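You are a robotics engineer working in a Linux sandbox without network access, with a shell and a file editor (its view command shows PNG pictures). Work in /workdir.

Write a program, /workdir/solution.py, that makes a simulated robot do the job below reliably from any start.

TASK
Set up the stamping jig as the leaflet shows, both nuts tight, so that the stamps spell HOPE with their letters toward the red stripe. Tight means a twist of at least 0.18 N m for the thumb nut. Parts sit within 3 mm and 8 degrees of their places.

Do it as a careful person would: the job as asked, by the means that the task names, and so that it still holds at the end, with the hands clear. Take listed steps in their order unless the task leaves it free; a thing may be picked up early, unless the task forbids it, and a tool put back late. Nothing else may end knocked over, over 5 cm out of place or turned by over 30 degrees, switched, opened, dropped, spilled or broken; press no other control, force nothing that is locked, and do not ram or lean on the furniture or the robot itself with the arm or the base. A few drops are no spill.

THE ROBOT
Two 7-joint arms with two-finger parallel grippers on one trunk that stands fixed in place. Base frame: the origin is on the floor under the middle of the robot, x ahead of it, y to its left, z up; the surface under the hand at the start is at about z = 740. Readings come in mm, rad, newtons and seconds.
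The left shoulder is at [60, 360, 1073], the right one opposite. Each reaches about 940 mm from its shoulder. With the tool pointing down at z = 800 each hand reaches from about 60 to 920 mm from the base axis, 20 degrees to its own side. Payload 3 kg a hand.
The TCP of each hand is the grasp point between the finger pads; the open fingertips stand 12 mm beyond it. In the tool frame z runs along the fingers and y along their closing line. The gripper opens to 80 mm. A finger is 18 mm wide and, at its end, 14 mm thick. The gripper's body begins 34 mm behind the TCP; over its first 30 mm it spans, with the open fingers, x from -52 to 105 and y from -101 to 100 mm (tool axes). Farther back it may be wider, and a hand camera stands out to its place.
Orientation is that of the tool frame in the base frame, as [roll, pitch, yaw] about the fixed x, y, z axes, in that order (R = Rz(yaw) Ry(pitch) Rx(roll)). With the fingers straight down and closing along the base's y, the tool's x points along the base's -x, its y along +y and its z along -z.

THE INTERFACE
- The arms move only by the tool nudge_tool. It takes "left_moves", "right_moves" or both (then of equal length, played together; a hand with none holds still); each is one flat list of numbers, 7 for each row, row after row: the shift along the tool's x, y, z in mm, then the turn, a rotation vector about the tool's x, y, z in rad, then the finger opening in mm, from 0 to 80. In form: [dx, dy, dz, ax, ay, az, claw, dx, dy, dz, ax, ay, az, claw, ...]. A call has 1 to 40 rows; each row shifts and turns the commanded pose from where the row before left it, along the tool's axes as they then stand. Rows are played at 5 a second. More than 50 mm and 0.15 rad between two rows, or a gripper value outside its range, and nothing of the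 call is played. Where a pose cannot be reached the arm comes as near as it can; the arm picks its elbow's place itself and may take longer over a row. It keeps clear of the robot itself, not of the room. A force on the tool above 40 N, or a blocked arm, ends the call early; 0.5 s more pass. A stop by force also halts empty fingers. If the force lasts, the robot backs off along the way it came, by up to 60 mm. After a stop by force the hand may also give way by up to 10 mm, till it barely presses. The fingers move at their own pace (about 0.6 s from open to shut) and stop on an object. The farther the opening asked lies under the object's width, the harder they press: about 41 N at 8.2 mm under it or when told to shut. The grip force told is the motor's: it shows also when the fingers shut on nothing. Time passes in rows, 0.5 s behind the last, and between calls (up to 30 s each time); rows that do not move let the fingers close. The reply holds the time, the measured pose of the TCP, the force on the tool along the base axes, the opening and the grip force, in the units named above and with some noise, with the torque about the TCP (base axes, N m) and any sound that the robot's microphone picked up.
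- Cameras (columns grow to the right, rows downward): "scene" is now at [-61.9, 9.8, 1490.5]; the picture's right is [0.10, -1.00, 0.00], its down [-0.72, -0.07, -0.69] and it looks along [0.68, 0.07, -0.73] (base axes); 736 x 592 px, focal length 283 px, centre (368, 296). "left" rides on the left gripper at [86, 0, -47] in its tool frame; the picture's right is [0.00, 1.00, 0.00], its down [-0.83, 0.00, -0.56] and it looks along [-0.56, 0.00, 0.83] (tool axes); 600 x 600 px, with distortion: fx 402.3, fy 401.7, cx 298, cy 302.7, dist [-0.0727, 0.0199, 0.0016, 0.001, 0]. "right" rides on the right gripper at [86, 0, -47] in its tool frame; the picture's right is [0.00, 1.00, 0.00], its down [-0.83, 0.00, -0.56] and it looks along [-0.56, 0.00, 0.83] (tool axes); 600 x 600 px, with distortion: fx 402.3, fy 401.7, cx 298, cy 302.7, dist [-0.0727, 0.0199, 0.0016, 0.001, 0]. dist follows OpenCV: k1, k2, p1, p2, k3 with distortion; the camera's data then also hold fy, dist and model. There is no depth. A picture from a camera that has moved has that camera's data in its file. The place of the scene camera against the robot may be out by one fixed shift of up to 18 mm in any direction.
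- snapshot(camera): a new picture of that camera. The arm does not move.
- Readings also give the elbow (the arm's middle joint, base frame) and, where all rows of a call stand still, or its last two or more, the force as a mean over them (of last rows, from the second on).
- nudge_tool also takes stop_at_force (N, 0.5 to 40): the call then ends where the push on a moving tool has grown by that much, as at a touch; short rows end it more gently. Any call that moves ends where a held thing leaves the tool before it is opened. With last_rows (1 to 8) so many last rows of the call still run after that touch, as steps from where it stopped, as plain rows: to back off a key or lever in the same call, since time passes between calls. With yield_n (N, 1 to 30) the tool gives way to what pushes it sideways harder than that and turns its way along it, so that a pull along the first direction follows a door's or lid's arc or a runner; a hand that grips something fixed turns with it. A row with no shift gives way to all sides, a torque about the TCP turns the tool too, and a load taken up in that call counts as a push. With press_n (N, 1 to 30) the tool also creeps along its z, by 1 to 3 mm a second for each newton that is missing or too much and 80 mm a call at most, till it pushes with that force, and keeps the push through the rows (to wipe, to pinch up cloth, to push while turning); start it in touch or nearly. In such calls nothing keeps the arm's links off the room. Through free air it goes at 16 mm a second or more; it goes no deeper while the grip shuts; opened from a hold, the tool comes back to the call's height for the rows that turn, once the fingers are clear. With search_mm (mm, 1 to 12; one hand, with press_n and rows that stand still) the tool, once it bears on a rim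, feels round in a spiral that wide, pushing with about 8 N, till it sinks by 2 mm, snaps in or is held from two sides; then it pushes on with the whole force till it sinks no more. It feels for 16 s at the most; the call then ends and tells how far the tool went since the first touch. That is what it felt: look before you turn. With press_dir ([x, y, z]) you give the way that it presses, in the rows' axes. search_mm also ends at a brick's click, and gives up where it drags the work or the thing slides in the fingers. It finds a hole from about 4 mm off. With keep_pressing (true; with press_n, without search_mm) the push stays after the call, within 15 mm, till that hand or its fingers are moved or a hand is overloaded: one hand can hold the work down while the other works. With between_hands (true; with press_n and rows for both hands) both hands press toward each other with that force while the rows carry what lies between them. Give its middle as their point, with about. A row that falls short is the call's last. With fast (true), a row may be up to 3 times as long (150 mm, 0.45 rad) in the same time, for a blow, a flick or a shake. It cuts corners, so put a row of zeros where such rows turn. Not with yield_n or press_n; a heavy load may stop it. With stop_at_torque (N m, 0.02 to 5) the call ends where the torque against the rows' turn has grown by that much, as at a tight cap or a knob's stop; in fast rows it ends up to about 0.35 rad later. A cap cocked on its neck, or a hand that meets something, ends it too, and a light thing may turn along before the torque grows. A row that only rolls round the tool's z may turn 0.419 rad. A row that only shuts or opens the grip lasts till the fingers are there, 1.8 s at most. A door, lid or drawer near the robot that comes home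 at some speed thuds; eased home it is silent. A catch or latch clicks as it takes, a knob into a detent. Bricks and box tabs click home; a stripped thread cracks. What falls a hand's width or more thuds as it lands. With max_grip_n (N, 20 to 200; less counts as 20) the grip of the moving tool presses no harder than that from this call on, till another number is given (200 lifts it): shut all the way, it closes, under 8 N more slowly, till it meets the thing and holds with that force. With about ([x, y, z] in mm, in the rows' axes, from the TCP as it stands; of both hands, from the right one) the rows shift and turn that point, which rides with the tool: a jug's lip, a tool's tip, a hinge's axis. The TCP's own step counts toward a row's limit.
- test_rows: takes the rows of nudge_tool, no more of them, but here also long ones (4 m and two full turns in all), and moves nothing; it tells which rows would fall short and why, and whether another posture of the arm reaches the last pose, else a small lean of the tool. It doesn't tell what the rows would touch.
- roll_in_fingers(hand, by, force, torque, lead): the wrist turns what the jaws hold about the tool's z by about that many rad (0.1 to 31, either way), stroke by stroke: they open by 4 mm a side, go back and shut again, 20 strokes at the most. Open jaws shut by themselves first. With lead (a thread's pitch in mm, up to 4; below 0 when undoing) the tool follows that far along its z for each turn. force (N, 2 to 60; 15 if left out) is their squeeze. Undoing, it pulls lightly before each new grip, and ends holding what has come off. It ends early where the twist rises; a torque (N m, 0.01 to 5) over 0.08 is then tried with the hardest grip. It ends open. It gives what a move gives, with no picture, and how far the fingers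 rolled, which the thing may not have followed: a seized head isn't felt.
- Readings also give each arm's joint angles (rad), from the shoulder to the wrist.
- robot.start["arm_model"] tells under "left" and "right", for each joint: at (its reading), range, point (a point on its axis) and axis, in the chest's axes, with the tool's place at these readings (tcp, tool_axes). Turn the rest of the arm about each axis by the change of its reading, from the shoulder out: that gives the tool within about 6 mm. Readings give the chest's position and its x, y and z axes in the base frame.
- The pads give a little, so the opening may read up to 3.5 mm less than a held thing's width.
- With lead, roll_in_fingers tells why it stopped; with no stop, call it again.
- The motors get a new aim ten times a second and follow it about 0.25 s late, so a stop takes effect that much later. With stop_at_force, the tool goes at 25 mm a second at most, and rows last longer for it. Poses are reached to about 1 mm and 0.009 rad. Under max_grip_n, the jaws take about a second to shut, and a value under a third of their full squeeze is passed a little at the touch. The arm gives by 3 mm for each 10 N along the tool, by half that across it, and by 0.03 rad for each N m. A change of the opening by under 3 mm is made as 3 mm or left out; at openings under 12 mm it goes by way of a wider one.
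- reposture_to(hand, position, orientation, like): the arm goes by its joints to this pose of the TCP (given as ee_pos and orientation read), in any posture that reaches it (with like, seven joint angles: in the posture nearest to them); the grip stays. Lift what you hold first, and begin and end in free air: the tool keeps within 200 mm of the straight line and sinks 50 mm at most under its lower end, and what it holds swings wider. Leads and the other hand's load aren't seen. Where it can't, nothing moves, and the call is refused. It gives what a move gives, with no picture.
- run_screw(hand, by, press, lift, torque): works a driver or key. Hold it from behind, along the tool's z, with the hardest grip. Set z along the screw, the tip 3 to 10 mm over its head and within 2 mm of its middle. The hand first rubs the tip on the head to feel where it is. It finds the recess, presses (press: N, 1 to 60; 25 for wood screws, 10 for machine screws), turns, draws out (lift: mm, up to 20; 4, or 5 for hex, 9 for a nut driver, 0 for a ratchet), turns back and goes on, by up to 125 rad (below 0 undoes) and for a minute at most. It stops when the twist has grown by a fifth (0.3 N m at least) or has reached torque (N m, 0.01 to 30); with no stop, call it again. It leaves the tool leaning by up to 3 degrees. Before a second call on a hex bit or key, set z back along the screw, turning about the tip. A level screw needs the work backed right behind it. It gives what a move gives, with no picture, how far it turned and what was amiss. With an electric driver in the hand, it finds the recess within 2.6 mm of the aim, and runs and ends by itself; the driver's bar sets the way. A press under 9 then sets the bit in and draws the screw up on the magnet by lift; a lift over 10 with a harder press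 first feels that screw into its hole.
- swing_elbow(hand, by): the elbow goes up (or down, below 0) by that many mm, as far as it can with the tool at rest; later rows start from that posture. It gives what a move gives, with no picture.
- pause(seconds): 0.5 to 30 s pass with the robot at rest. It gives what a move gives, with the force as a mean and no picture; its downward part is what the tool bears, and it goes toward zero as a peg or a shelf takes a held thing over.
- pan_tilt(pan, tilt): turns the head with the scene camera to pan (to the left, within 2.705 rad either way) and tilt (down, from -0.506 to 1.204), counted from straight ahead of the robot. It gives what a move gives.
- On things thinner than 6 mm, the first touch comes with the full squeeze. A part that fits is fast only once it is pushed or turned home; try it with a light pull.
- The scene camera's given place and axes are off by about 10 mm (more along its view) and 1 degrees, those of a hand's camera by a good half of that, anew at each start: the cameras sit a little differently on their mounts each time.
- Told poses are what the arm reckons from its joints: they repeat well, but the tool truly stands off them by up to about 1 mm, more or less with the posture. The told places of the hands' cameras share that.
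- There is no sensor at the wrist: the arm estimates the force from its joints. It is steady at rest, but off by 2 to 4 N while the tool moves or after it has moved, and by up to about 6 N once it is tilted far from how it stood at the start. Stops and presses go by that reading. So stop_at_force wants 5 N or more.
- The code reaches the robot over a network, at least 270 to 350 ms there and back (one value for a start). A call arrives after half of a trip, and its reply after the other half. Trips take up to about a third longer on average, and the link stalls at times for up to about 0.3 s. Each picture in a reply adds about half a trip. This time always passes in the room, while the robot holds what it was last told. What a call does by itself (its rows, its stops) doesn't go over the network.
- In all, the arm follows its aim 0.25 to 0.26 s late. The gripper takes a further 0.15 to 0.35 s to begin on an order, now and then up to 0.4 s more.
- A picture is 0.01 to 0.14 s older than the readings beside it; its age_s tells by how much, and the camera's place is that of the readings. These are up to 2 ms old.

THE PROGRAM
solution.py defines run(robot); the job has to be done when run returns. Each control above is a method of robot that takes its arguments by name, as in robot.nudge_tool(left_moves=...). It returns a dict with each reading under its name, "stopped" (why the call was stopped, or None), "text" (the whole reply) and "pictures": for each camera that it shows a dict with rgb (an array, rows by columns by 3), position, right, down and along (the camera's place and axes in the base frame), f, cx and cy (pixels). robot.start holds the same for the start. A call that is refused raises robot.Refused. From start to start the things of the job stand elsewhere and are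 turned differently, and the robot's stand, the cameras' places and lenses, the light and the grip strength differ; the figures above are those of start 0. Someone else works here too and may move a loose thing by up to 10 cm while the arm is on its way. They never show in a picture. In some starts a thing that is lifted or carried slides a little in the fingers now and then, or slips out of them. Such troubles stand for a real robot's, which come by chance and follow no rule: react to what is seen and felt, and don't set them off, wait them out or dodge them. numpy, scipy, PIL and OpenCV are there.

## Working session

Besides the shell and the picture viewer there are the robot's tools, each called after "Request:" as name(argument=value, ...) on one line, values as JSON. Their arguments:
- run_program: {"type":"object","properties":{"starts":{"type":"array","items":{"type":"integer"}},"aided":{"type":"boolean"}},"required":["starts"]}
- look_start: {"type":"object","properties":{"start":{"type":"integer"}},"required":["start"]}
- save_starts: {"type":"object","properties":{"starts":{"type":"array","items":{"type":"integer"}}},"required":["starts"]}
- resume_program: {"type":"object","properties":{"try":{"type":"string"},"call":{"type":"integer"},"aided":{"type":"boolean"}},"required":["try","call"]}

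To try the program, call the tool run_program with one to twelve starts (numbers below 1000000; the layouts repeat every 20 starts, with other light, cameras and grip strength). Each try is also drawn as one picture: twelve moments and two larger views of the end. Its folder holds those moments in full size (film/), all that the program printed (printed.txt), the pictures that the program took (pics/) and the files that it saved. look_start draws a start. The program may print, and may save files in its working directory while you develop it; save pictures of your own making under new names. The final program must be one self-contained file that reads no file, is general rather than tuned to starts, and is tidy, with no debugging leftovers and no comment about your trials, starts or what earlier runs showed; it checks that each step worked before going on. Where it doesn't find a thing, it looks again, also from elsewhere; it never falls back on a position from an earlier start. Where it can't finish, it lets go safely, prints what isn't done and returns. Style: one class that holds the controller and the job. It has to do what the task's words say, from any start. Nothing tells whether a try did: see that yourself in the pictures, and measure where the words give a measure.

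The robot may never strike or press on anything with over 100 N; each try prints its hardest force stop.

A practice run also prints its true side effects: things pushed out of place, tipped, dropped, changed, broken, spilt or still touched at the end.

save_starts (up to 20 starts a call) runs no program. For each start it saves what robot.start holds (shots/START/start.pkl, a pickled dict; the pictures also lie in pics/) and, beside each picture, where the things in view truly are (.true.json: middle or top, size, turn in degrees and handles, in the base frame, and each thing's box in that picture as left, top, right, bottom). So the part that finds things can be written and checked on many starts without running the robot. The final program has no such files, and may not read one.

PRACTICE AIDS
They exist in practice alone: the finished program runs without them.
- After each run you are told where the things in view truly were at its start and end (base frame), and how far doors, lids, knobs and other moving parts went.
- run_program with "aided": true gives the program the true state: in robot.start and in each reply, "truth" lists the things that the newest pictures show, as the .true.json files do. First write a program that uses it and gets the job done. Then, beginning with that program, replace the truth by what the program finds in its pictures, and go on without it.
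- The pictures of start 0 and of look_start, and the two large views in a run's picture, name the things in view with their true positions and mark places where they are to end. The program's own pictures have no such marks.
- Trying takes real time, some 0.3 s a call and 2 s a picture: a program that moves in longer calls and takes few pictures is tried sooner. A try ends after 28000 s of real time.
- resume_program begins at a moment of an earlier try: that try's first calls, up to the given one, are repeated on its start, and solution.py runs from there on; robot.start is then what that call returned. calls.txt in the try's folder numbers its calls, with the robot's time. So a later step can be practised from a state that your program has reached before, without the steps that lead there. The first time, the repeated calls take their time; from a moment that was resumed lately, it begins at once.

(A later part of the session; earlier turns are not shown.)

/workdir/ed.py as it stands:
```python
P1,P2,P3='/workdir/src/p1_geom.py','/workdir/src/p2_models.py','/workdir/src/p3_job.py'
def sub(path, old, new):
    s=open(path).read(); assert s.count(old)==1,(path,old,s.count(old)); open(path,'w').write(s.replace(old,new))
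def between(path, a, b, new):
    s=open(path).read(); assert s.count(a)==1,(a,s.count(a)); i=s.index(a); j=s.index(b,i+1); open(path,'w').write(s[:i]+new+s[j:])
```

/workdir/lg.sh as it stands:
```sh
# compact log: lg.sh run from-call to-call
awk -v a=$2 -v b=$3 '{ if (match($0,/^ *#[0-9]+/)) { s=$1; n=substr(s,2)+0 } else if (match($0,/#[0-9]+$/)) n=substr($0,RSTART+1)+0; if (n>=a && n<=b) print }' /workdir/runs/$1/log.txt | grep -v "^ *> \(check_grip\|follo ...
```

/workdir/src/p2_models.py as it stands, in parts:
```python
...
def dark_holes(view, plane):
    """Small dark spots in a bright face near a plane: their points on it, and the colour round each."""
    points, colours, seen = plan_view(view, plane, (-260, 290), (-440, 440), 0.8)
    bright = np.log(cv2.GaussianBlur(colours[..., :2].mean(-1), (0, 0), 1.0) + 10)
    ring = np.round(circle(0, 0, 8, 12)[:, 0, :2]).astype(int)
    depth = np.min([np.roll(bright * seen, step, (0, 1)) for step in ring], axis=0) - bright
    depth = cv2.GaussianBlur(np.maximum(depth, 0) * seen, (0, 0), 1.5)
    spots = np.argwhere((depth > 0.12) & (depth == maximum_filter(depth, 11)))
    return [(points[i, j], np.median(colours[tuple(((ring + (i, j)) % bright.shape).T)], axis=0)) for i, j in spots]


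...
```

```bash
cd /workdir && CALLS=1 W=190 sh lg.sh 027_start63 150 222 | grep -v "lower_to" | head -110
```

```text
 > find_loose((view139,view141,view143,view146,view148,view150)) #150
 < find_loose nut<[-77.2 124.9 14.1]>0.78 nut<[ 4.4 -38.3 61.5] yaw167.8 lean85.9>0.79 
 #151 r r9 p[651.8,6.0,921.7] F[-2.2,0.1,-1.2] w80.1/0.1 
 #153 r r9 p[652.6,17.4,921.2] F[-1.7,-0.1,-0.6] w80.1/0.1 
 #155 r r9 p[642.2,25.2,922.7] F[-0.2,0.6,-1.5] w80.1/0.0 
 > find_loose((view152,view154,view156,view139,view141,view143,view146,view148)) #156
 < find_loose nut<[-76.7 123.9 12.1]>0.72 nut<[ 3.9 -39. 61.5] yaw168.4 lean88.8>0.78 
 < need (nut<[ 3.9 -39. 61.5] yaw168.4 lean88.8>,nut<[-76.7 123.9 12.1]>) 
 < choose_grasp plan[r <[ 0. -0. 1.9] yaw90.6> o40 m11.5] 
 > pick(nut<[-76.7 123.9 12.1]>,plan[r <[ 0. -0. 1.9] yaw90.6> o40 m11.5]) #156
 #157 r r9 p[559.1,175.4,807.5] F[0.4,0.9,-2.0] w80.1/0.1 
 #158 r r3 p[559.1,175.3,807.5] F[0.1,0.9,-1.9] w40.0/0.1 
 < measure True 0.99 nut<[-76.3 123.4 12.3]> ERR[ 0.8 -0.4 -2. ] tilt0 yaw-107.0 
 #160 r r3 p[561.0,175.0,782.8] F[-0.6,0.3,-0.6] w40.0/0.0 
 #161 r r5 saf p[560.7,175.1,762.9] F[-1.1,0.4,-0.2] w40.0/0.1 
 #162 r r3 p[560.8,175.0,763.0] F[-1.0,0.4,0.0] w24.6/26.2 
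 #163 r r6 {'stop_at_force': 15} p[560.5,174.7,787.7] F[-0.7,0.7,-2.6] w24.6/26.4 
 #164 r r2 p[560.4,174.5,808.5] F[0.4,-1.5,-1.6] w24.6/25.8 
 < check_grip grip [-0.91 -0.15 1.99] pitch -0.1 roll -0.0 found 0.79 at <[-76.8 126.2 57.9] yaw-0.1 lean0.3> ERR[ 0.7 -0.2 -1.4] tilt0 yaw-106.0 
 > insert(<[ 0. -60. 69.] yaw-0.8>,.) #165
 #166 r r11 p[637.4,-11.3,833.5] F[-1.0,-2.2,-1.6] w24.6/26.3 
 < check_grip grip [-0.92 -0.14 1.99] pitch -0.1 roll -0.0 found 0.77 at <[ 0.2 -59.8 83.1] yaw-0.8 lean0.1> ERR[ 0.2 -0.1 -2.2] tilt0 yaw-107.0 
 < follow_jig <[638.1 48.7 748.7]> found 0.93 
 #168 r r2 p[638.5,-11.2,828.4] F[-2.3,-4.2,4.6] w24.6/26.2 
 #169 r r2 p[638.2,-11.7,827.5] F[-1.5,-4.0,6.6] w24.6/25.7 
 #170 r r2 p[638.1,-12.4,826.6] F[-1.6,-4.6,8.4] w24.6/25.8 
 #171 r r5 saf p[637.9,-12.7,824.0] F[-0.1,-1.7,-1.6] w24.9/25.9 row 4 TOUCH
 #172 r r4 saf p[637.9,-13.2,819.8] F[-0.3,-2.3,3.8] w24.9/26.2 
 < check_grip grip [ 3.22 -0.18 0.91] pitch 30.6 roll 0.2 found 0.90 at <[ -0.1 -65.5 70.6] yaw-0.8 lean30.9> ERR[ 0.1 -1.2 -0.7] tilt31 yaw-107.0 
 #174 r r3 p[637.3,-12.3,827.0] F[-0.1,-0.7,-0.7] w24.9/25.6 
 #175 r r5 p[638.0,-8.2,828.4] F[1.0,-0.7,-2.5] w24.9/26.2 
 < check_grip grip [ 3.19 -0.18 0.91] pitch 30.6 roll 0.2 found 0.86 at <[ 0.7 -60.4 81. ] yaw-0.8 lean0.4> ERR[ 1. -1.8 -0.3] tilt0 yaw-105.0 
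 < follow_jig <[638.1 48.7 748.7]> found 0.00 
 #177 r r2 p[638.2,-7.7,826.6] F[0.6,-3.1,5.5] w24.9/25.6 
 #178 r r2 p[638.3,-7.6,826.5] F[0.5,-3.1,9.8] w24.9/25.8 
 #179 r r2 p[638.1,-9.1,823.0] F[1.0,-3.2,8.8] w24.9/26.1 
 #180 r r2 p[638.1,-8.1,823.2] F[1.0,-3.0,7.8] w24.6/26.1 
 #181 r r5 saf p[637.4,-7.8,819.1] F[0.9,-1.9,-1.1] w24.6/26.0 row 5 TOUCH
 #182 r r3 saf p[637.0,-8.3,818.8] F[1.0,-1.9,-1.2] w24.6/26.3 row 3 TOUCH
 < check_grip grip [ 5.58 -0.17 1.56] pitch 55.6 roll 0.4 found 0.95 at <[ -0.7 -62.6 72.3] yaw-1.0 lean24.9> ERR[ 0.5 -2. -0.4] tilt30 yaw-107.0 
 #184 r r2 p[636.8,-7.7,825.1] F[1.3,-1.1,-2.1] w24.6/26.2 
 #185 r r4 p[637.6,-6.9,825.8] F[1.5,0.6,-1.8] w24.6/26.0 
 < check_grip grip [ 5.6 -0.17 1.56] pitch 55.6 roll 0.4 found 0.97 at <[ 0.5 -59.9 81.8] yaw-0.8 lean0.2> ERR[ 0.7 -1.2 -0.5] tilt5 yaw-105.0 
 < follow_jig <[638.1 48.7 748.7]> found 0.00 
 #187 r r2 p[637.6,-6.2,819.1] F[1.4,1.1,-0.9] w24.6/26.3 
 #188 r r2 p[637.4,-5.4,820.4] F[1.2,1.4,-0.6] w24.6/26.1 
 #189 r r2 p[638.3,-5.7,819.4] F[1.8,0.4,-0.6] w24.6/26.6 
 #190 r r2 p[638.4,-5.7,819.5] F[1.8,0.5,-0.7] w24.6/25.9 
 #191 r r2 p[637.6,-5.6,820.7] F[1.7,0.6,-0.3] w24.6/25.9 
 #192 r r2 p[637.4,-5.7,820.2] F[1.6,0.6,-0.5] w24.6/25.9 
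 #193 r r2 p[638.3,-6.0,819.6] F[0.8,1.0,-1.3] w24.6/26.0 
 #194 r r2 p[638.2,-6.0,820.5] F[0.5,0.8,-1.8] w24.6/25.7 
 #195 r r2 p[637.7,-5.4,819.5] F[0.2,0.8,-1.0] w24.6/26.1 
 #196 r r5 saf p[638.1,-5.8,814.8] F[-2.8,-1.4,1.6] w24.6/25.8 row 5 TOUCH
 < check_grip grip [ 5.4 -0.15 1.56] pitch 55.6 roll 0.4 found 0.92 at <[ 0.3 -58.6 70. ] yaw-0.9 lean0.5> ERR[ 0.5 -0.9 0.7] tilt0 yaw-106.0 
 #198 r r12 {'press_n': 4,'about': [5.39636337985128,0.0,0.0]} p[644.3,-2.2,824.9] F[2.5,2.0,0.7] w0.0/20.3 row 9: the held thing left the tool; the comma 
 ! insert: the nut slipped out of the fingers
 ! mount_nut: the nut slipped out of the fingers
 > mount_nut() #198
 #199 r r25 p[396.5,-508.4,1036.1] F[-0.2,-0.8,-3.0] w0.0/20.3 
 #200 r r3 p[397.3,-508.4,1035.7] F[-0.4,-0.9,-2.7] w80.1/0.0 
 #201 l r16 p[614.6,51.0,959.0] F[0.2,0.0,-0.2] w80.1/0.0 
 ! follow_jig: the jig is not seen well enough
 ! need: the jig is not seen well enough
 ! mount_nut: the jig is not seen well enough
 > mount_nut() #202
 #203 l r2 p[615.8,51.0,959.5] F[0.0,-0.1,-0.2] w80.1/0.1 
 ! follow_jig: the jig is not seen well enough
 ! need: the jig is not seen well enough
 ! mount_nut: the jig is not seen well enough
 > mount_nut() #204
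 #205 l r2 p[615.8,51.3,960.4] F[-0.2,0.1,-0.4] w80.1/0.1 
 ! follow_jig: the jig is not seen well enough
 ! need: the jig is not seen well enough
 ! mount_nut: the jig is not seen well enough
 > mount_nut() #206
 #207 l r2 p[615.7,51.4,959.3] F[0.2,0.0,-0.2] w80.1/0.1 
 ! follow_jig: the jig is not seen well enough
 ! need: the jig is not seen well enough
 ! mount_nut: the jig is not seen well enough
 > mount_nut() #208
 #209 l r2 p[615.7,51.4,959.4] F[0.1,0.1,-0.3] w80.1/0.0 
 ! follow_jig: the jig is not seen well enough
 ! need: the jig is not seen well enough
 ! mount_nut: the jig is not seen well enough
 > mount_nut() #210
 #211 l r2 p[614.7,51.0,960.3] F[0.3,0.0,-0.2] w80.1/0.0 
 ! follow_jig: the jig is not seen well enough
 ! need: the jig is not seen well enough
 ! mount_nut: the jig is not seen well enough
 > mount_nut() #212
 #213 l r2 p[615.6,51.1,959.3] F[0.1,-0.3,-0.1] w80.1/0.1 
 ! follow_jig: the jig is not seen well enough
 ! need: the jig is not seen well enough
 ! mount_nut: the jig is not seen well enough
 > mount_nut() #214
 #215 l r2 p[615.8,51.1,960.5] F[1.0,-0.4,0.3] w80.1/0.1 
 ! follow_jig: the jig is not seen well enough
 ! need: the jig is not seen well enough
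 ! mount_nut: the jig is not seen well enough
 > mount_nut() #216
 #217 l r2 p[615.0,51.1,960.0] F[0.5,-0.6,0.0] w80.1/0.0 
 ! follow_jig: the jig is not seen well enough
 ! need: the jig is not seen well enough
 ! mount_nut: the jig is not seen well enough
 > mount_nut() #218
 #219 l r2 p[615.1,51.1,959.8] F[0.2,-0.2,0.2] w80.1/0.0 
 ! follow_jig: the jig is not seen well enough
 ! need: the jig is not seen well enough
 ! mount_nut: the jig is not seen well enough
```

```bash
cd /workdir && cat rp.py; ls -la --time-style=full-iso runs/027_start76 | sort -k7 | tail -6 | cut -c20-; free -m; cat src/p1_geom.py | sed -n 95,340p
```

```text
import pickle, glob, os, re, sys
exec(compile(''.join(open(f'/workdir/src/{n}.py').read() for n in ('p1_geom', 'p2_models', 'p3_job')), 'job', 'exec'))
np.set_printoptions(suppress=True, precision=2, linewidth=200)
def log(*a): pass
def rd(d): return glob.glob(f'/workdir/runs/{d}')[0] if '/' not in d else d
def states(d, name='*'): return sorted(glob.glob(f'{rd(d)}/state*_{name}.pkl'), key=lambda f: (int(re.search(r'state(\d+)', f)[1]), os.path.getmtime(f)))
def load(f):
    job = StampingJob.__new__(StampingJob); vars(job).update(pickle.load(open(f, 'rb'))); job.dir = os.path.dirname(f); job.n = int(re.search(r'state(\d+)', f)[1])
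    if 'mount' in vars(job): job.camera = vars(job).pop('mount')
    if not hasattr(job, 'board'):
        job.board = job.jig if 'state42_' in f or job.n < 43 else load(states(job.dir, 'find_loose')[0]).jig
        for p in job.parts:
            if not p.seated and p.kind != 'stamp': p.pose = inverse(job.board) @ job.jig @ p.pose
    return job
def getview(job, n=None):
    n = n or job.n
    v = pickle.load(open(f'{job.dir}/view{n}.pkl', 'rb')); pic = v['pic']; pic['rgb'] = cv2.imdecode(pic['rgb'], 1)
    job.robot = SimpleNamespace(snapshot=lambda camera: dict(pictures={camera: pic}))
    if 'reading' in v: job.reading = v['reading']
    view = job.look(v['hand']); view.truth = v['truth']; view.hand = v['hand']; view.rgb = pic['rgb']; view.n = n
    return view
def draw(view, shapes=(), scale=2, crop=None, mask=True):
    im = cv2.resize(view.rgb[..., ::-1], None, fx=scale, fy=scale, interpolation=cv2.INTER_CUBIC)
    if mask:
        cs, _ = cv2.findContours(cv2.resize(view.open, None, fx=scale, fy=scale, interpolation=cv2.INTER_NEAREST), cv2.RETR_LIST, cv2.CHAIN_APPROX_SIMPLE); cv2.drawContours(im, cs, -1, (255, 0, 255), 1)
    allp = []
    for (shape, pose), col in zip(shapes, [(0, 255, 0), (0, 0, 255), (255, 255, 0), (0, 255, 255)] * 9):
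        px, ac, seen = edge_pixels(view, carried(inverse(view.eye) @ pose, shape))
        for p in px[seen]: cv2.circle(im, tuple(((p + .5) * scale - .5).round().astype(int)), 1, col, -1); allp.append(p)
    if crop and allp:
        lo = np.maximum(np.min(allp, 0) - crop, 0) * scale; hi = (np.max(allp, 0) + crop) * scale; im = im[int(lo[1]):int(hi[1]), int(lo[0]):int(hi[0])]
    return im
def sheet(ims, path, cols=3, size=500):
    out = []
    for im in ims:
        k = size / max(im.shape[:2]); im = cv2.resize(im, None, fx=k, fy=k, interpolation=cv2.INTER_AREA); c = np.zeros((size, size, 3), np.uint8); c[:im.shape[0], :im.shape[1]] = im[:size, :size]; out.append(c)
    out += [0 * out[0]] * (-len(out) % cols)
    cv2.imwrite(path, np.vstack([np.hstack(out[i:i + cols]) for i in range(0, len(out), cols)]))
t agent    4096 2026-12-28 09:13:39.428469543 +0000 pics
t agent   17986 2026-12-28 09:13:39.695223236 +0000 log.txt
t agent  497525 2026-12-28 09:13:39.695223236 +0000 view154.pkl
t agent    7435 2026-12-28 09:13:39.709566375 +0000 state154_find_loose.pkl
t agent    4096 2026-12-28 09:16:41.632461360 +0000 film
t agent    4096 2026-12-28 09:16:43.860461260 +0000 .
               total        used        free      shared  buff/cache   available
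Mem:            3984         368        2955          13         911        3616
Swap:              0           0           0
    bounds, gap = (abs(between[..., :3, 3]) - spans).max(-1), 50.0
    for other, mover in zip(*np.unravel_index(bounds.argsort(None), bounds.shape)):
        if bounds[other, mover] >= gap:
            break
        into = between[other, mover]
        gap = min(gap, depth_outside(np.outer(sizes[other], (-1, 1)), apply(into, WIRE * halves[mover])).min(),
                  depth_outside(np.outer(halves[mover], (-1, 1)), apply(inverse(into), WIRE * sizes[other])).min())
    return gap


# ---------------------------------------------------------------- shapes
# A shape lists points on a thing's edges, each as [point, direction of the edge, normal of its face].

def edge(start, end, normal=(0, 0, 1), pitch=4.0):
    start, along = np.array(start, float), np.subtract(end, start)
    shares = np.linspace(0, 1, max(2, round(length(along) / pitch)) + 2)[1:-1]
    return np.array([[start + share * along, along / length(along), normal] for share in shares])


def rectangle(x, y, z, half_x, half_y, pitch=4.0):
    ring = [(x + a * half_x, y + b * half_y, z) for a, b in [(1, 1), (-1, 1), (-1, -1), (1, -1), (1, 1)]]
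    return np.vstack([edge(start, end, pitch=pitch) for start, end in zip(ring, ring[1:])])


def circle(y, z, radius, count, outward=0.0, upward=1.0):
    angles = np.arange(count) * 2 * np.pi / count
    return np.array([[(radius * c, y + radius * s, z), (-s, c, 0), (outward * c, outward * s, upward)]
                     for c, s in zip(np.cos(angles), np.sin(angles))])


def carried(pose, shape):
    return shape @ pose[:3, :3].T + np.outer((1, 0, 0), place(pose))


# ---------------------------------------------------------------- pictures

def read_picture(picture):
    axes = np.transpose([picture["right"], picture["down"], picture["along"]])
    eye = shift(*picture["position"]) @ turn(*Rotation.from_matrix(axes).as_rotvec())
    lens = np.array([[picture["f"], 0, picture["cx"]], [0, picture.get("fy", picture["f"]), picture["cy"]], [0, 0, 1]])
    image = cv2.GaussianBlur(picture["rgb"].astype(np.float32) ** GAMMA, (0, 0), 0.7) ** (1 / GAMMA)
    frame = np.pad(np.ones(np.subtract(image.shape[:2], 12), np.uint8), 6)
    return SimpleNamespace(eye=eye, lens=lens, warp=np.array(picture.get("dist", np.zeros(5)), float), image=image,
                           soft=cv2.GaussianBlur(image, (0, 0), 1.0), frame=frame, open=frame)


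def to_pixels(view, points):
    """Pixels of points that are given in the camera's frame."""
    flat = points[..., :2] / np.maximum(points[..., 2:], 1)
    x, y = np.moveaxis(np.clip(flat, -1.2, 1.2), -1, 0)
    k1, k2, p1, p2, k3 = view.warp
    r2 = x * x + y * y
    gain = r2 * (k1 + r2 * (k2 + r2 * k3))
    bend = [x * gain + 2 * p1 * x * y + p2 * (r2 + 2 * x * x), y * gain + p1 * (r2 + 2 * y * y) + 2 * p2 * x * y]
    return (flat + np.stack(bend, -1)) * np.diag(view.lens)[:2] + view.lens[:2, 2]


def project(view, points):
    return to_pixels(view, apply(inverse(view.eye), points))


def sample(image, pixels):
    """The image's values at pixels; zero outside it."""
    flat = pixels.reshape(-1, 2).astype(np.float32)
    grid = np.resize(flat, (len(flat) // 1000 + 1, 1000, 2))
    values = cv2.remap(image, grid, None, cv2.INTER_LINEAR).reshape(-1, *image.shape[2:])
    return values[:len(flat)].reshape(pixels.shape[:-1] + image.shape[2:])


def covered(view, solids, margin):
    """A copy of a view in which solids hide what lies behind them."""
    view = SimpleNamespace(**{**vars(view), "open": view.open.copy()})
    for pose, half in solids:
        points = apply(inverse(view.eye) @ pose, WIRE * half)
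        if (points[:, 2] > 10).any():
            hull = cv2.convexHull(to_pixels(view, points[points[:, 2] > 10]).astype(np.int32))
            cv2.fillConvexPoly(view.open, hull, 0)
            cv2.polylines(view.open, [hull], True, 0, 2 * margin + 1)
    return view


def in_view(view, points):
    return sample(view.open, project(view, points)) > 0


def plan_view(view, pose, span_x, span_y, pitch):
    """The picture laid flat on the x-y plane of a pose: points, their colours and which are in view."""
    x, y = np.meshgrid(np.arange(*span_x, pitch), np.arange(*span_y, pitch), indexing="ij")
    points = apply(pose, np.stack([x, y, 0 * x], -1))
    return points, sample(view.image, project(view, points)), in_view(view, points)


def at_height(view, points, z):
    """Where the lines of sight through points meet a level plane."""
    rays = points - place(view.eye)
    return place(view.eye) + rays * (z - view.eye[2, 3]) / rays[..., 2:]


def warmth(colours):
    return np.log((colours[..., 0] + 10) / (colours[..., 2] + 10))


def tint_match(colours, wanted):
    """How much colours are like a wanted one, whatever their brightness."""
    apart = colours / (length(colours, axis=-1, keepdims=True) + 2) - np.divide(wanted, length(wanted))
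    return np.exp(-(length(apart, axis=-1) / 0.11) ** 2).astype(np.float32)


def brightness(view):
    return np.percentile(length(view.soft, axis=-1), 75)


def colour_match(view, colour):
    """A picture of how well a view shows a colour that is given in shares of the view's brightness."""
    share = length(view.soft, axis=-1) / length(colour) / brightness(view)
    return tint_match(view.soft, colour) * np.clip(4 * share - 2, 0, 1).astype(np.float32) * view.open


def edge_pixels(view, shapes):
    """Pixels of edge points given in the camera's frame, the directions across them, and which can be seen."""
    points, along, normals = np.moveaxis(shapes, -2, 0)
    pixels = to_pixels(view, points)
    across = (to_pixels(view, points + 0.1 * along) - pixels)[..., ::-1] * (1, -1)
    across /= length(across, axis=-1, keepdims=True) + 1e-9
    facing = (points * normals).sum(-1) < -0.15 * length(points, axis=-1)
    return pixels, across, facing & (sample(view.open, pixels) > 0)


def find_edges(view, shape, reach):
    """The picture's edges within reach (pixels) of a shape given in the camera's frame."""
    pixels, across, seen = edge_pixels(view, shape)
    steps = np.arange(-reach - 2, reach + 2.01, 0.25)
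    lines = pixels[:, None] + steps[:, None] * across[:, None]
    along = across[:, None, ::-1] * (1, -1)
    light = np.mean([sample(view.image, lines + side * along) ** GAMMA for side in (-1, 0, 1)], axis=0)
    slope = 4 * length(gaussian_filter1d(light, 2.5, axis=1, order=1), axis=2)
    level = length(light, axis=2) + 40 ** GAMMA
    peaks = (slope >= np.roll(slope, 1, 1)) & (slope > np.roll(slope, -1, 1)) & (abs(steps) < reach)
    merit = peaks * np.sqrt(slope / level) * np.exp(-0.5 * (steps / reach) ** 2)
    best, index = np.clip(merit.argmax(1), 1, len(steps) - 2), np.arange(len(shape))
    before, peak, after = (slope[index, best + side] for side in (-1, 0, 1))
    offset = steps[best] + 0.25 * np.clip((before - after) / (2 * (before - 2 * peak + after) - 1e-6), -1, 1)
    weight = seen * merit.any(1) * np.clip((peak / level[index, best] - 0.03) / 0.07, 0, 1)
    return pixels + offset[:, None] * across, across, weight, seen


def fit(shape, views, posing, spread, reaches):
    """Fits a shape to the edges in pictures.

    posing(values) gives the shape's pose in each camera's frame; the values start at zero and are
    expected within spread. Each camera may also stand a little off its told place. Returns the
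    values and the share of the edge points in view that were found where they should be.
    """
    def poses(trial):
        offsets = 0.15 * trial[len(spread):].reshape(-1, 3)
        return [shift(*offset) @ pose for offset, pose in zip(offsets, posing(trial[:len(spread)] * spread))]

    def misses(trial):
        drawn = [to_pixels(view, apply(pose, shape[:, 0])) for view, pose in zip(views, poses(trial))]
        return ((np.concatenate(drawn) - pixels) * across).sum(1)

    state = np.zeros(len(spread) + 3 * len(views))
    free = np.eye(len(state))[:len(state) if len(views) > 1 else len(spread)]
    for reach in reaches:
        found = [find_edges(view, carried(pose, shape), reach) for view, pose in zip(views, poses(state))]
        pixels, across, weight, seen = (np.concatenate(part) for part in zip(*found))
        miss = misses(state)
        slopes = np.transpose([(misses(state + 1e-3 * unit) - miss) / 1e-3 for unit in free]) @ free
        step = np.zeros(len(state))
        for scale in np.geomspace(reach, max(0.5, reach / 4), 8):
            weighted = slopes.T * weight / (1 + ((miss + slopes @ step) / scale) ** 2) / max(1, scale) ** 2
            step = -np.linalg.solve(weighted @ slopes + np.eye(len(state)), weighted @ miss + state)
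        state += step
    hits = weight * (abs(misses(state)) < 1.3)
    return state[:len(spread)] * spread, hits.sum() / max(seen.sum(), 0.15 * len(shape))


def refine(shape, views, pose, spread, reaches=(6, 4, 3, 2, 2)):
    """The pose that fits best near a given one, and the share of the edges found."""
    change, found = fit(shape, views, lambda values: [inverse(view.eye) @ nudged(pose, values) for view in views],
                        np.array(spread, float), reaches)
    return nudged(pose, change), found


def edge_merit(shape, views, poses, width):
    """For each of many poses, how strongly the pictures change across the shape's edges."""
    total, count = 0.0, 0.0
    for view in views:
        local = inverse(view.eye) @ np.asarray(poses)
        shapes = np.einsum("hij,nkj->hnki", local[:, :3, :3], shape)
        shapes[:, :, 0] += local[:, None, :3, 3]
        pixels, across, seen = edge_pixels(view, shapes)
        one, other = (sample(view.soft, pixels + side * width * across) for side in (1, -1))
        contrast = length(one - other, axis=-1) / (length(one + other, axis=-1) / 2 + 60)
        total, count = total + (seen * np.tanh(contrast / 0.2)).sum(1), count + seen.sum(1)
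    return total / np.maximum(count, 0.2 * len(shape) * len(views))


def climb(merit, spread, first=400, rounds=8):
    """Looks for the values, within about spread of zero, with the most merit. Returns both."""
    dice = np.random.default_rng(0)
    spread = np.array(spread, float)
    trials = dice.uniform(-1, 1, (first, len(spread))) * spread
    merits = merit(trials)
    for scale in first ** (-1 / len(spread)) * np.geomspace(1, 0.15, rounds):
        best = np.argsort(-merits)[:12]
        fresh = np.repeat(trials[best], 12, 0) + dice.normal(size=(144, len(spread))) * spread * scale
        trials, merits = np.vstack([trials[best], fresh]), np.concatenate([merits[best], merit(fresh)])
    return trials[merits.argmax()], merits.max()


def slide(merit, pose, spread, first=150, rounds=4):
    """The pose, slid and turned in its own plane within a spread, that has the most merit. Returns both."""
    def moved(values):
        return pose @ shift(*values[:2]) @ turn(z=values[2])

    values, best = climb(lambda trials: merit(np.array([moved(trial) for trial in trials])), spread, first, rounds)
    return moved(values), best


def aligned(shape, view, pose, spread):
    return slide(lambda poses: edge_merit(shape, [view], poses, 2.5), pose, spread)[0]


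def painted(patches):
    """Points and their colours on level patches, of which each hides the earlier ones."""
    points, colours = np.zeros((0, 3)), np.zeros((0, 3))
    for (x, y), z, pitch, colour in patches:
        free = depth_outside([x, y], points[:, :2]) > 2
        fresh = corners([np.linspace(low + 3, high - 3, 2 + int((high - low) / step))
                         for (low, high), step in zip((x, y), pitch)] + [[z]])
        points, colours = np.vstack([points[free], fresh]), np.vstack([colours[free], [colour] * len(fresh)])
    return points, colours


def likeness(view, paint, poses):
    """For each of many poses in the camera's frame, how well the picture's colours follow painted points."""
    pixels = to_pixels(view, paint[0] @ poses[:, :3, :3].transpose(0, 2, 1) + poses[:, None, :3, 3])
    seen = (sample(view.open, pixels) > 0)[..., None]
    count = seen.sum(1, keepdims=True) + 1e-3
    one, other = (seen * (logs - (seen * logs).sum(1, keepdims=True) / count)
                  for logs in (np.log(sample(view.image, pixels) + 15), np.log(paint[1] + 15)))
    one, other = (logs - 0.5 * logs.mean(2, keepdims=True) for logs in (one, other))
    match = (one * other).sum((1, 2)) / np.sqrt((one * one).sum((1, 2)) * (other * other).sum((1, 2)) + 1e-6)
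    return match * np.minimum(1, count.ravel() / (0.4 * len(paint[0])))
```

```bash
cd /workdir && ls runs | sed 's/_start.*//' | sort | uniq -c | awk '{printf "%s:%s ", $2,$1}'; echo; grep -H "slipped out" runs/0[12]*/log.txt | grep -v "^runs/02[4567]" | grep "! \(pick\|insert\|move_aside\|lower_to\|settle\):" | awk -F'[/:]' '{print $2, $4, $5}' | sed 's/  */ /g; s/ slipped out of the fingers//' | sort | uniq -c
```

```text
002:1 003:1 004:1 005:1 006:1 007:1 008:4 009:12 010:6 011:4 012:4 013:4 014:8 015:1 016:1 017:1 018:1 019:1 020:1 021:1 022:12 023:12 024:1 025:12 026:2 027:12 
      1 013_start7 ! pick the nut
      1 014_start27 ! pick the guide
      1 014_start37 ! insert the stamp
      1 022_start20 ! insert the guide
      1 022_start24 ! insert the nut
      1 022_start24 ! pick the stamp
      1 022_start30 ! insert the nut
      2 022_start30 ! move_aside the nut
      2 022_start30 ! pick the plate
      1 022_start30 ! settle the nut
      1 022_start31 ! pick the guide
      2 022_start35 ! insert the stamp
      1 022_start38 ! move_aside the nut
      2 022_start38 ! pick the stamp
      1 023_start41 ! insert the stamp
      2 023_start41 ! pick the stamp
      1 023_start49 ! pick the plate
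```

View /workdir/v/a.png

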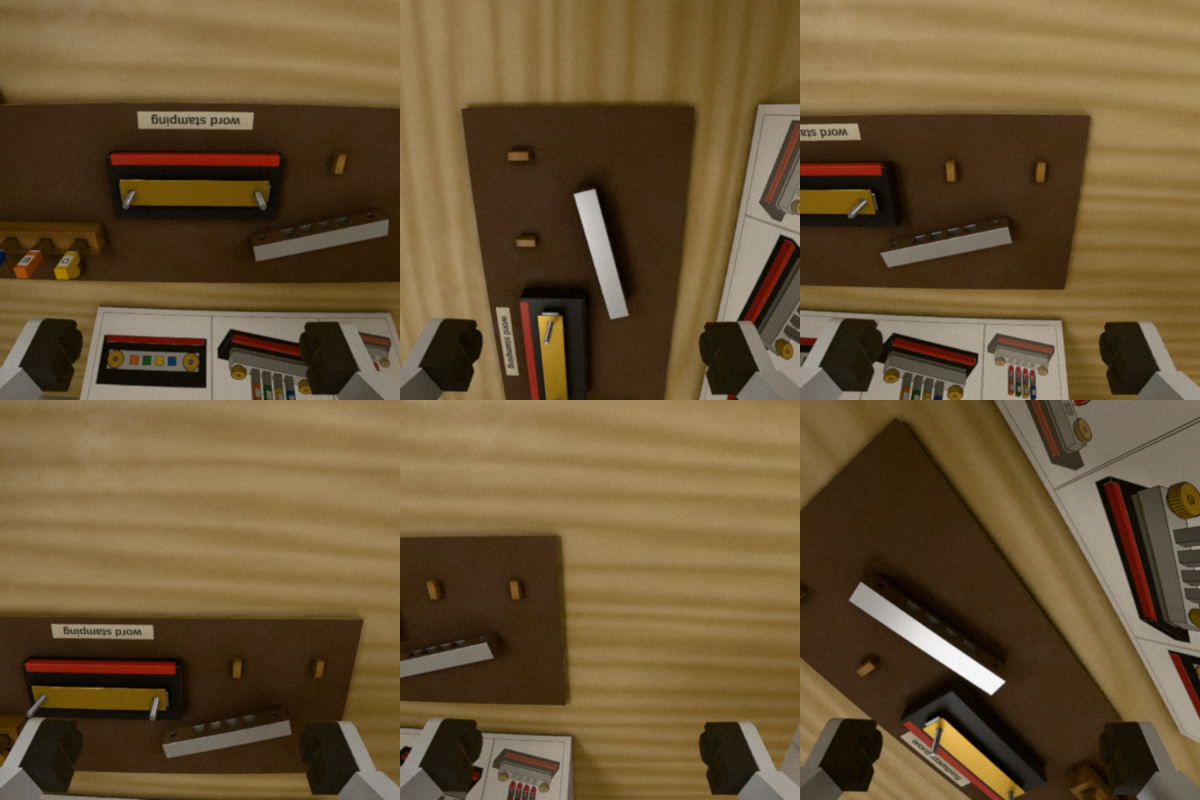

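```bash
cd /workdir && python - <<'EOF'
from ed import *
sub(P2, "return [(points[i, j], np.median(", "return [(points[i, j].copy(), np.median(")
EOF
F='follow_jig\|lower_to\|check_grip\|< measure\|choose_grasp\|> mount_stamp\|! mo\|< confirm'
for s in 70 78 79; do echo "=== $s"; n=$(grep -n -m1 "DROP stamp" runs/027_start$s/log.txt | cut -d: -f1); c=$(sed -n "$((n+1))p" runs/027_start$s/log.txt | grep -o "#[0-9]*" | head -1 | tr -d '#'); W=400 sh lg.sh 027_start$s $c 1300 | grep -v "$F" | sed 's/stamp[A-Z]<\[ *6[3-5][. 0-9-]* 7[12][.0-9 ]*\] *\(yaw-\?[0-3].[0-9]\)\?>0.[0-9]* //g; s/,plan\[r <[^>]*>/,plan[r/; s/ -\([0-9]\)/ -\1/g' | cut -c1-130 | head -${H:-42}; done
```

```text
=== 70
 ! insert: the stamp slipped out of the fingers
 > find_stamp(H) #339
 < find_stamp stampH<[72.1 66.8 5.4] yaw-64.3 lean88.9>0.69 
 > move_aside(stampH<[72.1 66.8 5.4] yaw-64.3 lean88.9>,(.,.),.) #352
 > pick(stampH<[72.1 66.8 5.4] yaw-64.3 lean88.9>,plan[l <[ -0.4 12. -56.8] yaw93.3 lean87.6> o25 m10.5]) #352
 < move_aside True 
 > find_stamp(H) #369
 < find_stamp stampH<[-54.9 196.8 6.8] yaw-18.3 lean89.8>0.68 
 > pick(stampH<[-54.9 196.8 6.8] yaw-18.3 lean89.8>,plan[r o26 m7.5]) #384
 > insert(<[ 65. -205. 72.] yaw90.0>) #395
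 > find_label(stampH<[ 65. -205. 72.] yaw90.0>) #405
 < find_label True 
 > pick(stampH<[ 64.4 -206. 72.1] yaw1.9>,plan[r o26 m11.5]) #410
 > insert(<[ 0. 30. 101.3]>) #419
 > pick(stampO<[ 63.6 -125. 72. ] yaw-2.7>,plan[r o26 m11.5]) #429
 > insert(<[ 0. 10. 101.3]>) #439
 > pick(stampP<[ 63.9 -244.9 72.1] yaw-0.5>,plan[r o26 m11.5]) #448
 > insert(<[ 0. -10. 101.3]>) #457
DROP stamp 7
 ! insert: the stamp slipped out of the fingers
 > find_stamp(P) #459
 < find_stamp stampP<[-28. 9.3 27.5] yaw170.7 lean87.7>0.92 
 > move_aside(stampP<[-28. 9.3 27.5] yaw170.7 lean87.7>,(.,.),.) #472
 < move_aside False 
 > pick(stampE<[ 64.4 -166.2 72.1] yaw1.7>,plan[r o26 m11.5]) #472
 > insert(<[ 0. -30. 101.3]>) #481
DROP stamp 3
 ! insert: the stamp slipped out of the fingers
 > find_stamp(E) #483
 < find_stamp stampP<[-28. 9.3 27.5] yaw170.7 lean87.7>0.92 stampE<[ 21.7 -80.2 91.9] yaw-87.4>0.83 
 > move_aside(stampP<[-28. 9.3 27.5] yaw170.7 lean87.7>,(.,.),.) #496
 < move_aside False 
 > pick(stampE<[ 21.7 -80.2 91.9] yaw-87.4>,plan[r o26 m11.5]) #496
 > insert(<[ 0. -30. 101.3]>) #505
 > move_aside(stampP<[-28. 9.3 27.5] yaw170.7 lean87.7>,(.,.),.) #520
 < move_aside False 
 > drag(stampP<[-28. 9.3 27.5] yaw170.7 lean87.7>) #520
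 > plan_drag(stampP<[-28. 9.3 27.5] yaw170.7 lean87.7>) #520
 < plan_drag (right,<[649.4 12.7 788.9] yaw180.0 lean17.2>,[-26.79 -64.67 0. ]) 
 < drag True 
 > find_stamp(P) #528
 < find_stamp stampP<[-32.3 -12.9 25.6] yaw117.7 lean88.7>0.92 
=== 78
 ! insert: the stamp slipped out of the fingers
 > find_stamp(H) #281
 < find_stamp stampH<[31. -2.4 27.2] yaw134.8 lean88.1>0.82 
 > move_aside(stampH<[31. -2.4 27.2] yaw134.8 lean88.1>,(.,.),.) #294
 < move_aside False 
 > pick(stampO<[ 64. -124.9 72. ] yaw-0.3>,plan[r o26 m11.5]) #294
 > insert(<[ 0. 10. 101.3]>) #304
DROP stamp 1
 ! insert: the stamp slipped out of the fingers
 > find_stamp(O) #306
 > find_label(stampO<[ 65. -125. 72.]>) #313
 < find_label True 
 < find_stamp stampH<[31. -2.4 27.2] yaw134.8 lean88.1>0.82 
 > move_aside(stampH<[31. -2.4 27.2] yaw134.8 lean88.1>,(.,.),.) #317
 < move_aside False 
 > pick(stampO<[ 64.4 -127.1 71.9] yaw0.8>,plan[r o26 m11.5]) #317
 > insert(<[ 0. 10. 101.3]>) #327
 > move_aside(stampH<[31. -2.4 27.2] yaw134.8 lean88.1>,(.,.),.) #342
 < move_aside False 
 > pick(stampP<[ 63.7 -244.6 72.1] yaw0.9>,plan[r o26 m11.5]) #342
 > insert(<[ 0. -10. 101.3]>) #351
DROP stamp 7
 ! insert: the stamp slipped out of the fingers
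 > find_stamp(P) #353
 < find_stamp stampH<[31. -2.4 27.2] yaw134.8 lean88.1>0.82 stampP<[-36.5 18.8 23.2] yaw81.5 lean89.4>0.90 
 > move_aside(stampH<[31. -2.4 27.2] yaw134.8 lean88.1>,(.,.),.) #366
 < move_aside False 
 > move_aside(stampP<[-36.5 18.8 23.2] yaw81.5 lean89.4>,(.,.),.) #366
 < move_aside False 
 > pick(stampE<[ 63.9 -165.9 72.1] yaw1.8>,plan[r o26 m11.5]) #366
 > insert(<[ 0. -30. 101.3]>) #376
 > move_aside(stampH<[31. -2.4 27.2] yaw134.8 lean88.1>,(.,.),.) #390
 < move_aside False 
 > move_aside(stampP<[-36.5 18.8 23.2] yaw81.5 lean89.4>,(.,.),.) #390
 < move_aside False 
 > drag(stampH<[31. -2.4 27.2] yaw134.8 lean88.1>) #390
 > plan_drag(stampH<[31. -2.4 27.2] yaw134.8 lean88.1>) #390
 < plan_drag (right,<[ 772.7 -100.8 785.7] yaw-67.5 lean34.4>,[ -0. -45. 0.]) 
 < drag True 
 > find_stamp(H) #398
 < find_stamp stampP<[-36.5 18.8 23.2] yaw81.5 lean89.4>0.90 stampH<[ 74.8 -55.3 5.3] yaw-118.1 lean89.6>0.85 
 > move_aside(stampH<[ 74.8 -55.3 5.3] yaw-118.1 lean89.6>,(.,.),.) #411
=== 79
 ! insert: the stamp slipped out of the fingers
 > find_stamp(H) #278
 > find_label(stampH<[ -1.1 29.6 101.3] yaw0.2>) #291
 < find_label True 
 < find_stamp 
 > pick(stampO<[ 64.3 -125. 72. ] yaw-0.1>,plan[r o26 m11.5]) #295
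 > insert(<[ 0. 10. 101.3]>) #305
 > pick(stampP<[ 64. -244.9 72.1] yaw-0.1>,plan[r o26 m11.5]) #313
 > insert(<[ 0. -10. 101.3]>) #323
DROP stamp 8
 ! insert: the stamp slipped out of the fingers
 > find_stamp(P) #325
 ! find_stamp: the stamp P is not in sight
 > find_stamp(P) #388
 ! find_stamp: the stamp P is not in sight
 > find_stamp(P) #444
 ! find_stamp: the stamp P is not in sight
 > find_stamp(P) #500
 ! find_stamp: the stamp P is not in sight
 > find_stamp(P) #562
 ! find_stamp: the stamp P is not in sight
 > find_stamp(P) #618
 ! find_stamp: the stamp P is not in sight
 > find_stamp(P) #674
 ! find_stamp: the stamp P is not in sight
 > find_stamp(P) #730
 ! find_stamp: the stamp P is not in sight
 > find_stamp(P) #786
 ! find_stamp: the stamp P is not in sight
 > find_stamp(P) #842
 ! find_stamp: the stamp P is not in sight
 > find_stamp(P) #898
 ! find_stamp: the stamp P is not in sight
 > find_stamp(P) #954
 ! find_stamp: the stamp P is not in sight
 > find_stamp(P) #1010
 ! find_stamp: the stamp P is not in sight
 > find_stamp(P) #1066
 ! find_stamp: the stamp P is not in sight
 > find_stamp(P) #1122
 ! find_stamp: the stamp P is not in sight
 > find_stamp(P) #1178
```

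```bash
cd /workdir && cat > lk.sh <<'EOF'
W=500 sh /workdir/lg.sh $1 $2 $3 | grep "DROP\|! \(pick\|insert\|inspect\|find_stamp\|confirm\|need\|move_aside\|mount_stamp: the stamp can\)\|< find_stamp\|< find_loose\|< plan_drag\|> pick\|> insert\|move_aside True\|< find_label" | sed 's/stamp[A-Z]<\[ *6[3-5][. 0-9-]* 7[12][.0-9 ]*\] *\(yaw-\?[0-3].[0-9]\)\?>0.[0-9]* //g; s/,plan\[\(.\) <[^>]*>/,\1/; s/\([0-9]\)\.[0-9]\?\([] >,]\)/\1\2/g; s/stamp\([A-Z]\)/\1/g; s/find_stamp/fs/; s/\[ /[/g' | cut -c1-${W2:-130}
EOF
sh lk.sh 027_start70 528 1100 | head -70; echo; sh lk.sh 027_start78 411 1100 | head -60
```

```text
 < fs P<[-32 -12 25] yaw117 lean88>0.92 
 < plan_drag (right,<[644 -9 787] yaw180 lean17>,[-49 -49 0 ]) 
 < fs P<[-58 -27 5] yaw119 lean89>0.89 
 < plan_drag (right,<[621 -7 768] yaw157 lean17>,[-26.79 -64.67 0 ]) 
 < fs P<[-81 -90 5] yaw134 lean88>0.96 
 > pick(P<[-81 -90 5] yaw134 lean88>,r o26 m10]) #583
 < move_aside True 
 < fs P<[-68 -200 4] yaw118 lean89>0.92 
 > pick(P<[-68 -200 4] yaw118 lean89>,r o26 m6]) #610
 > insert(<[65 -245 72] yaw90>) #619
 < find_label True 
 > pick(P<[60 -246 72 ] yaw-89>,r o26 m11]) #631
 > insert(<[0 -10 101]>) #640
 ! inspect: the stamp does not show its letter
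 < find_label True 
 < fs E<[-0 -32 101] yaw92>0.75 
 < plan_drag (right,<[686 18 861] yaw67>,[-0 -45 0]) 
 < find_label True 
 < fs E<[-0 -32 101] yaw93>0.89 
 < plan_drag (right,<[686 18 861] yaw67>,[-0 -45 0]) 
 < find_label True 
 < fs E<[-0 -32 101] yaw93>0.90 
 < plan_drag (right,<[686 18 861] yaw67>,[-0 -45 0]) 
 < find_label True 
 < fs E<[0 -32 101] yaw92>0.81 
 < plan_drag (right,<[686 18 861] yaw67>,[-0 -45 0]) 
 < find_label True 
 < fs E<[0 -32 101] yaw92>0.87 
 < plan_drag (right,<[686 18 861] yaw67>,[-0 -45 0]) 
 < find_label True 
 < fs E<[-0 -32 101 ] yaw93>0.85 
 < plan_drag (right,<[686 18 861] yaw67>,[-0 -45 0]) 
 < find_label True 
 < fs E<[-0 -32 101] yaw92>0.84 
 < plan_drag (right,<[686 18 861] yaw67>,[-0 -45 0]) 
 < find_label True 
 < fs E<[0 -32 101] yaw93>0.89 
 < plan_drag (right,<[686 18 861] yaw67>,[-0 -45 0]) 
 < find_label True 
 < fs E<[-0 -32 101] yaw92>0.78 
 < plan_drag (right,<[686 18 861] yaw67>,[-0 -45 0]) 
 < find_label True 
 < fs E<[-0 -32 101] yaw93>0.81 
 < plan_drag (right,<[686 18 861] yaw67>,[-0 -45 0]) 
 < find_label True 
 < fs E<[-0 -32 101] yaw92>0.85 
 < plan_drag (right,<[686 18 861]>,[-0 -45 0]) 
 < find_label True 
 < fs E<[-0 -33 101] yaw93>0.86 
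 < plan_drag (right,<[686 17 861]>,[-0 -45 0]) 
 < find_label True 
 < fs E<[-0 -32 101] yaw92>0.85 
 < plan_drag (right,<[686 18 861] yaw67>,[-0 -45 0]) 
 < find_label True 
 < fs E<[0 -32 101] yaw92>0.81 
 < plan_drag (right,<[686 18 861] yaw67>,[-0 -45 0]) 
 < find_label True 
 < fs E<[0 -32 101] yaw93>0.81 
 < plan_drag (right,<[686 18 861] yaw67>,[-0 -45 0]) 
 < find_label True 
 < fs E<[-0 -32 101] yaw93>0.77 
 < plan_drag (right,<[686 17 861]>,[-0 -45 0]) 
 < find_label True 
 < fs E<[-0 -32 101 ] yaw93>0.90 
 < plan_drag (right,<[686 18 861] yaw67>,[-0 -45 0]) 
 < find_label True 
 < fs E<[-0 -32 101] yaw93>0.79 
 < plan_drag (right,<[686 18 861] yaw67>,[-0 -45 0]) 
 < find_label True 
 < fs E<[0 -32 101] yaw92>0.88 

 > pick(H<[74 -55 5] yaw-118 lean89>,r o19 m2]) #411
 ! pick: the stamp lies otherwise than it seemed
 ! move_aside: the stamp lies otherwise than it seemed
 < fs P<[-36 18 23] yaw81 lean89>0.90 H<[74 -55 5] yaw-134 lean89>0.86 
 < plan_drag 
 < plan_drag (right,<[689 -61 783] yaw157 lean34>,[-23 -9.57 0 ]) 
 < fs H<[74 -55 5] yaw-134 lean89>0.86 P<[-37 17 26] yaw146 lean86>0.93 
 < plan_drag 
 < plan_drag (right,<[689 -61 784] yaw157 lean34>,[-23 -9.57 0 ]) 
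 < fs H<[74 -55 5] yaw-134 lean89>0.86 P<[-48 15 7] yaw-99 lean87>0.84 
 < plan_drag 
 < plan_drag (right,<[675 -69 769] yaw-0 lean17>,[-70 0 0]) 
 < fs H<[74 -55 5] yaw-134 lean89>0.86 P<[-45 17 7] yaw142 lean85>0.89 
 < plan_drag 
 < plan_drag (right,<[679 -68 769 ] yaw-0 lean17>,[-70 0 0]) 
 < fs H<[74 -55 5] yaw-134 lean89>0.86 P<[-52 17 6] yaw156 lean88>0.94 
 < plan_drag 
 < plan_drag (right,<[672 -68 769] yaw-0 lean17>,[-70 0 0]) 
 < fs H<[74 -55 5] yaw-134 lean89>0.86 P<[-51 17 6] yaw167 lean87>0.95 
 < plan_drag 
 < plan_drag (right,<[673 -67 768] yaw-0 lean17>,[-70 0 0]) 
 < fs H<[74 -55 5] yaw-134 lean89>0.86 P<[-51 17 7] yaw169 lean85>0.94 
 < plan_drag 
 < plan_drag (right,<[674 -67 768] yaw-0 lean17>,[-70 0 0]) 
 < fs H<[74 -55 5] yaw-134 lean89>0.86 P<[-50 18 5] yaw-172 lean88>0.94 
 < plan_drag 
 < plan_drag (right,<[675 -66 768] yaw-0 lean17>,[-70 0 0]) 
 < fs H<[74 -55 5] yaw-134 lean89>0.86 P<[-50 19 7] yaw-136 lean85>0.90 
 < plan_drag 
 < plan_drag (right,<[675 -66 768] yaw-0 lean17>,[-70 0 0]) 
 < fs H<[74 -55 5] yaw-134 lean89>0.86 P<[-49 19 8] yaw-111 lean86>0.86 
 < plan_drag 
 < plan_drag (right,<[675 -65 769] yaw-0 lean17>,[-70 0 0]) 
 < fs H<[74 -55 5] yaw-134 lean89>0.86 P<[-49 20 8] yaw-105 lean86>0.83 
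 < plan_drag 
 < plan_drag (right,<[676 -65 769] yaw-0 lean17>,[-70 0 0]) 
 < fs H<[74 -55 5] yaw-134 lean89>0.86 P<[-45 20 7 ] yaw140 lean86>0.86 
 < plan_drag 
 < plan_drag (right,<[679 -64 768] yaw-0 lean17>,[-70 0 0]) 
 < fs H<[74 -55 5] yaw-134 lean89>0.86 P<[-45 20 6] yaw134 lean87>0.88 
 < plan_drag 
 < plan_drag (right,<[679 -64 768] yaw-0 lean17>,[-70 0 0]) 
 < fs H<[74 -55 5] yaw-134 lean89>0.86 P<[-45 20 8 ] yaw143 lean85>0.88 
 < plan_drag 
 < plan_drag (right,<[679 -64 768] yaw-0 lean17>,[-70 0 0]) 
 < fs H<[74 -55 5] yaw-134 lean89>0.86 P<[-44 21 8] yaw146 lean85>0.88 
 < plan_drag 
 < plan_drag (right,<[680 -64 769] yaw-0 lean17>,[-70 0 0]) 
 < fs H<[74 -55 5] yaw-134 lean89>0.86 P<[-43 21 5] yaw128 lean87>0.86 
 < plan_drag 
 < plan_drag (right,<[680 -64 767] yaw-0 lean17>,[-70 0 0]) 
 < fs H<[74 -55 5] yaw-134 lean89>0.86 P<[-44 21 7] yaw144 lean86>0.84 
 < plan_drag 
 < plan_drag (right,<[680 -64 768] yaw-0 lean17>,[-70 0 0]) 
 < fs H<[74 -55 5] yaw-134 lean89>0.86 P<[-44 21 3] yaw92 lean89>0.88 
 < plan_drag 
 < plan_drag (right,<[680 -64 766] yaw-0 lean17>,[-70 0 0]) 
 < fs H<[74 -55 5] yaw-134 lean89>0.86 P<[-45 21 9] yaw146 lean85>0.87 
 < plan_drag 
 < plan_drag (right,<[680 -63 769] yaw-0 lean17>,[-70 0 0]) 
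```

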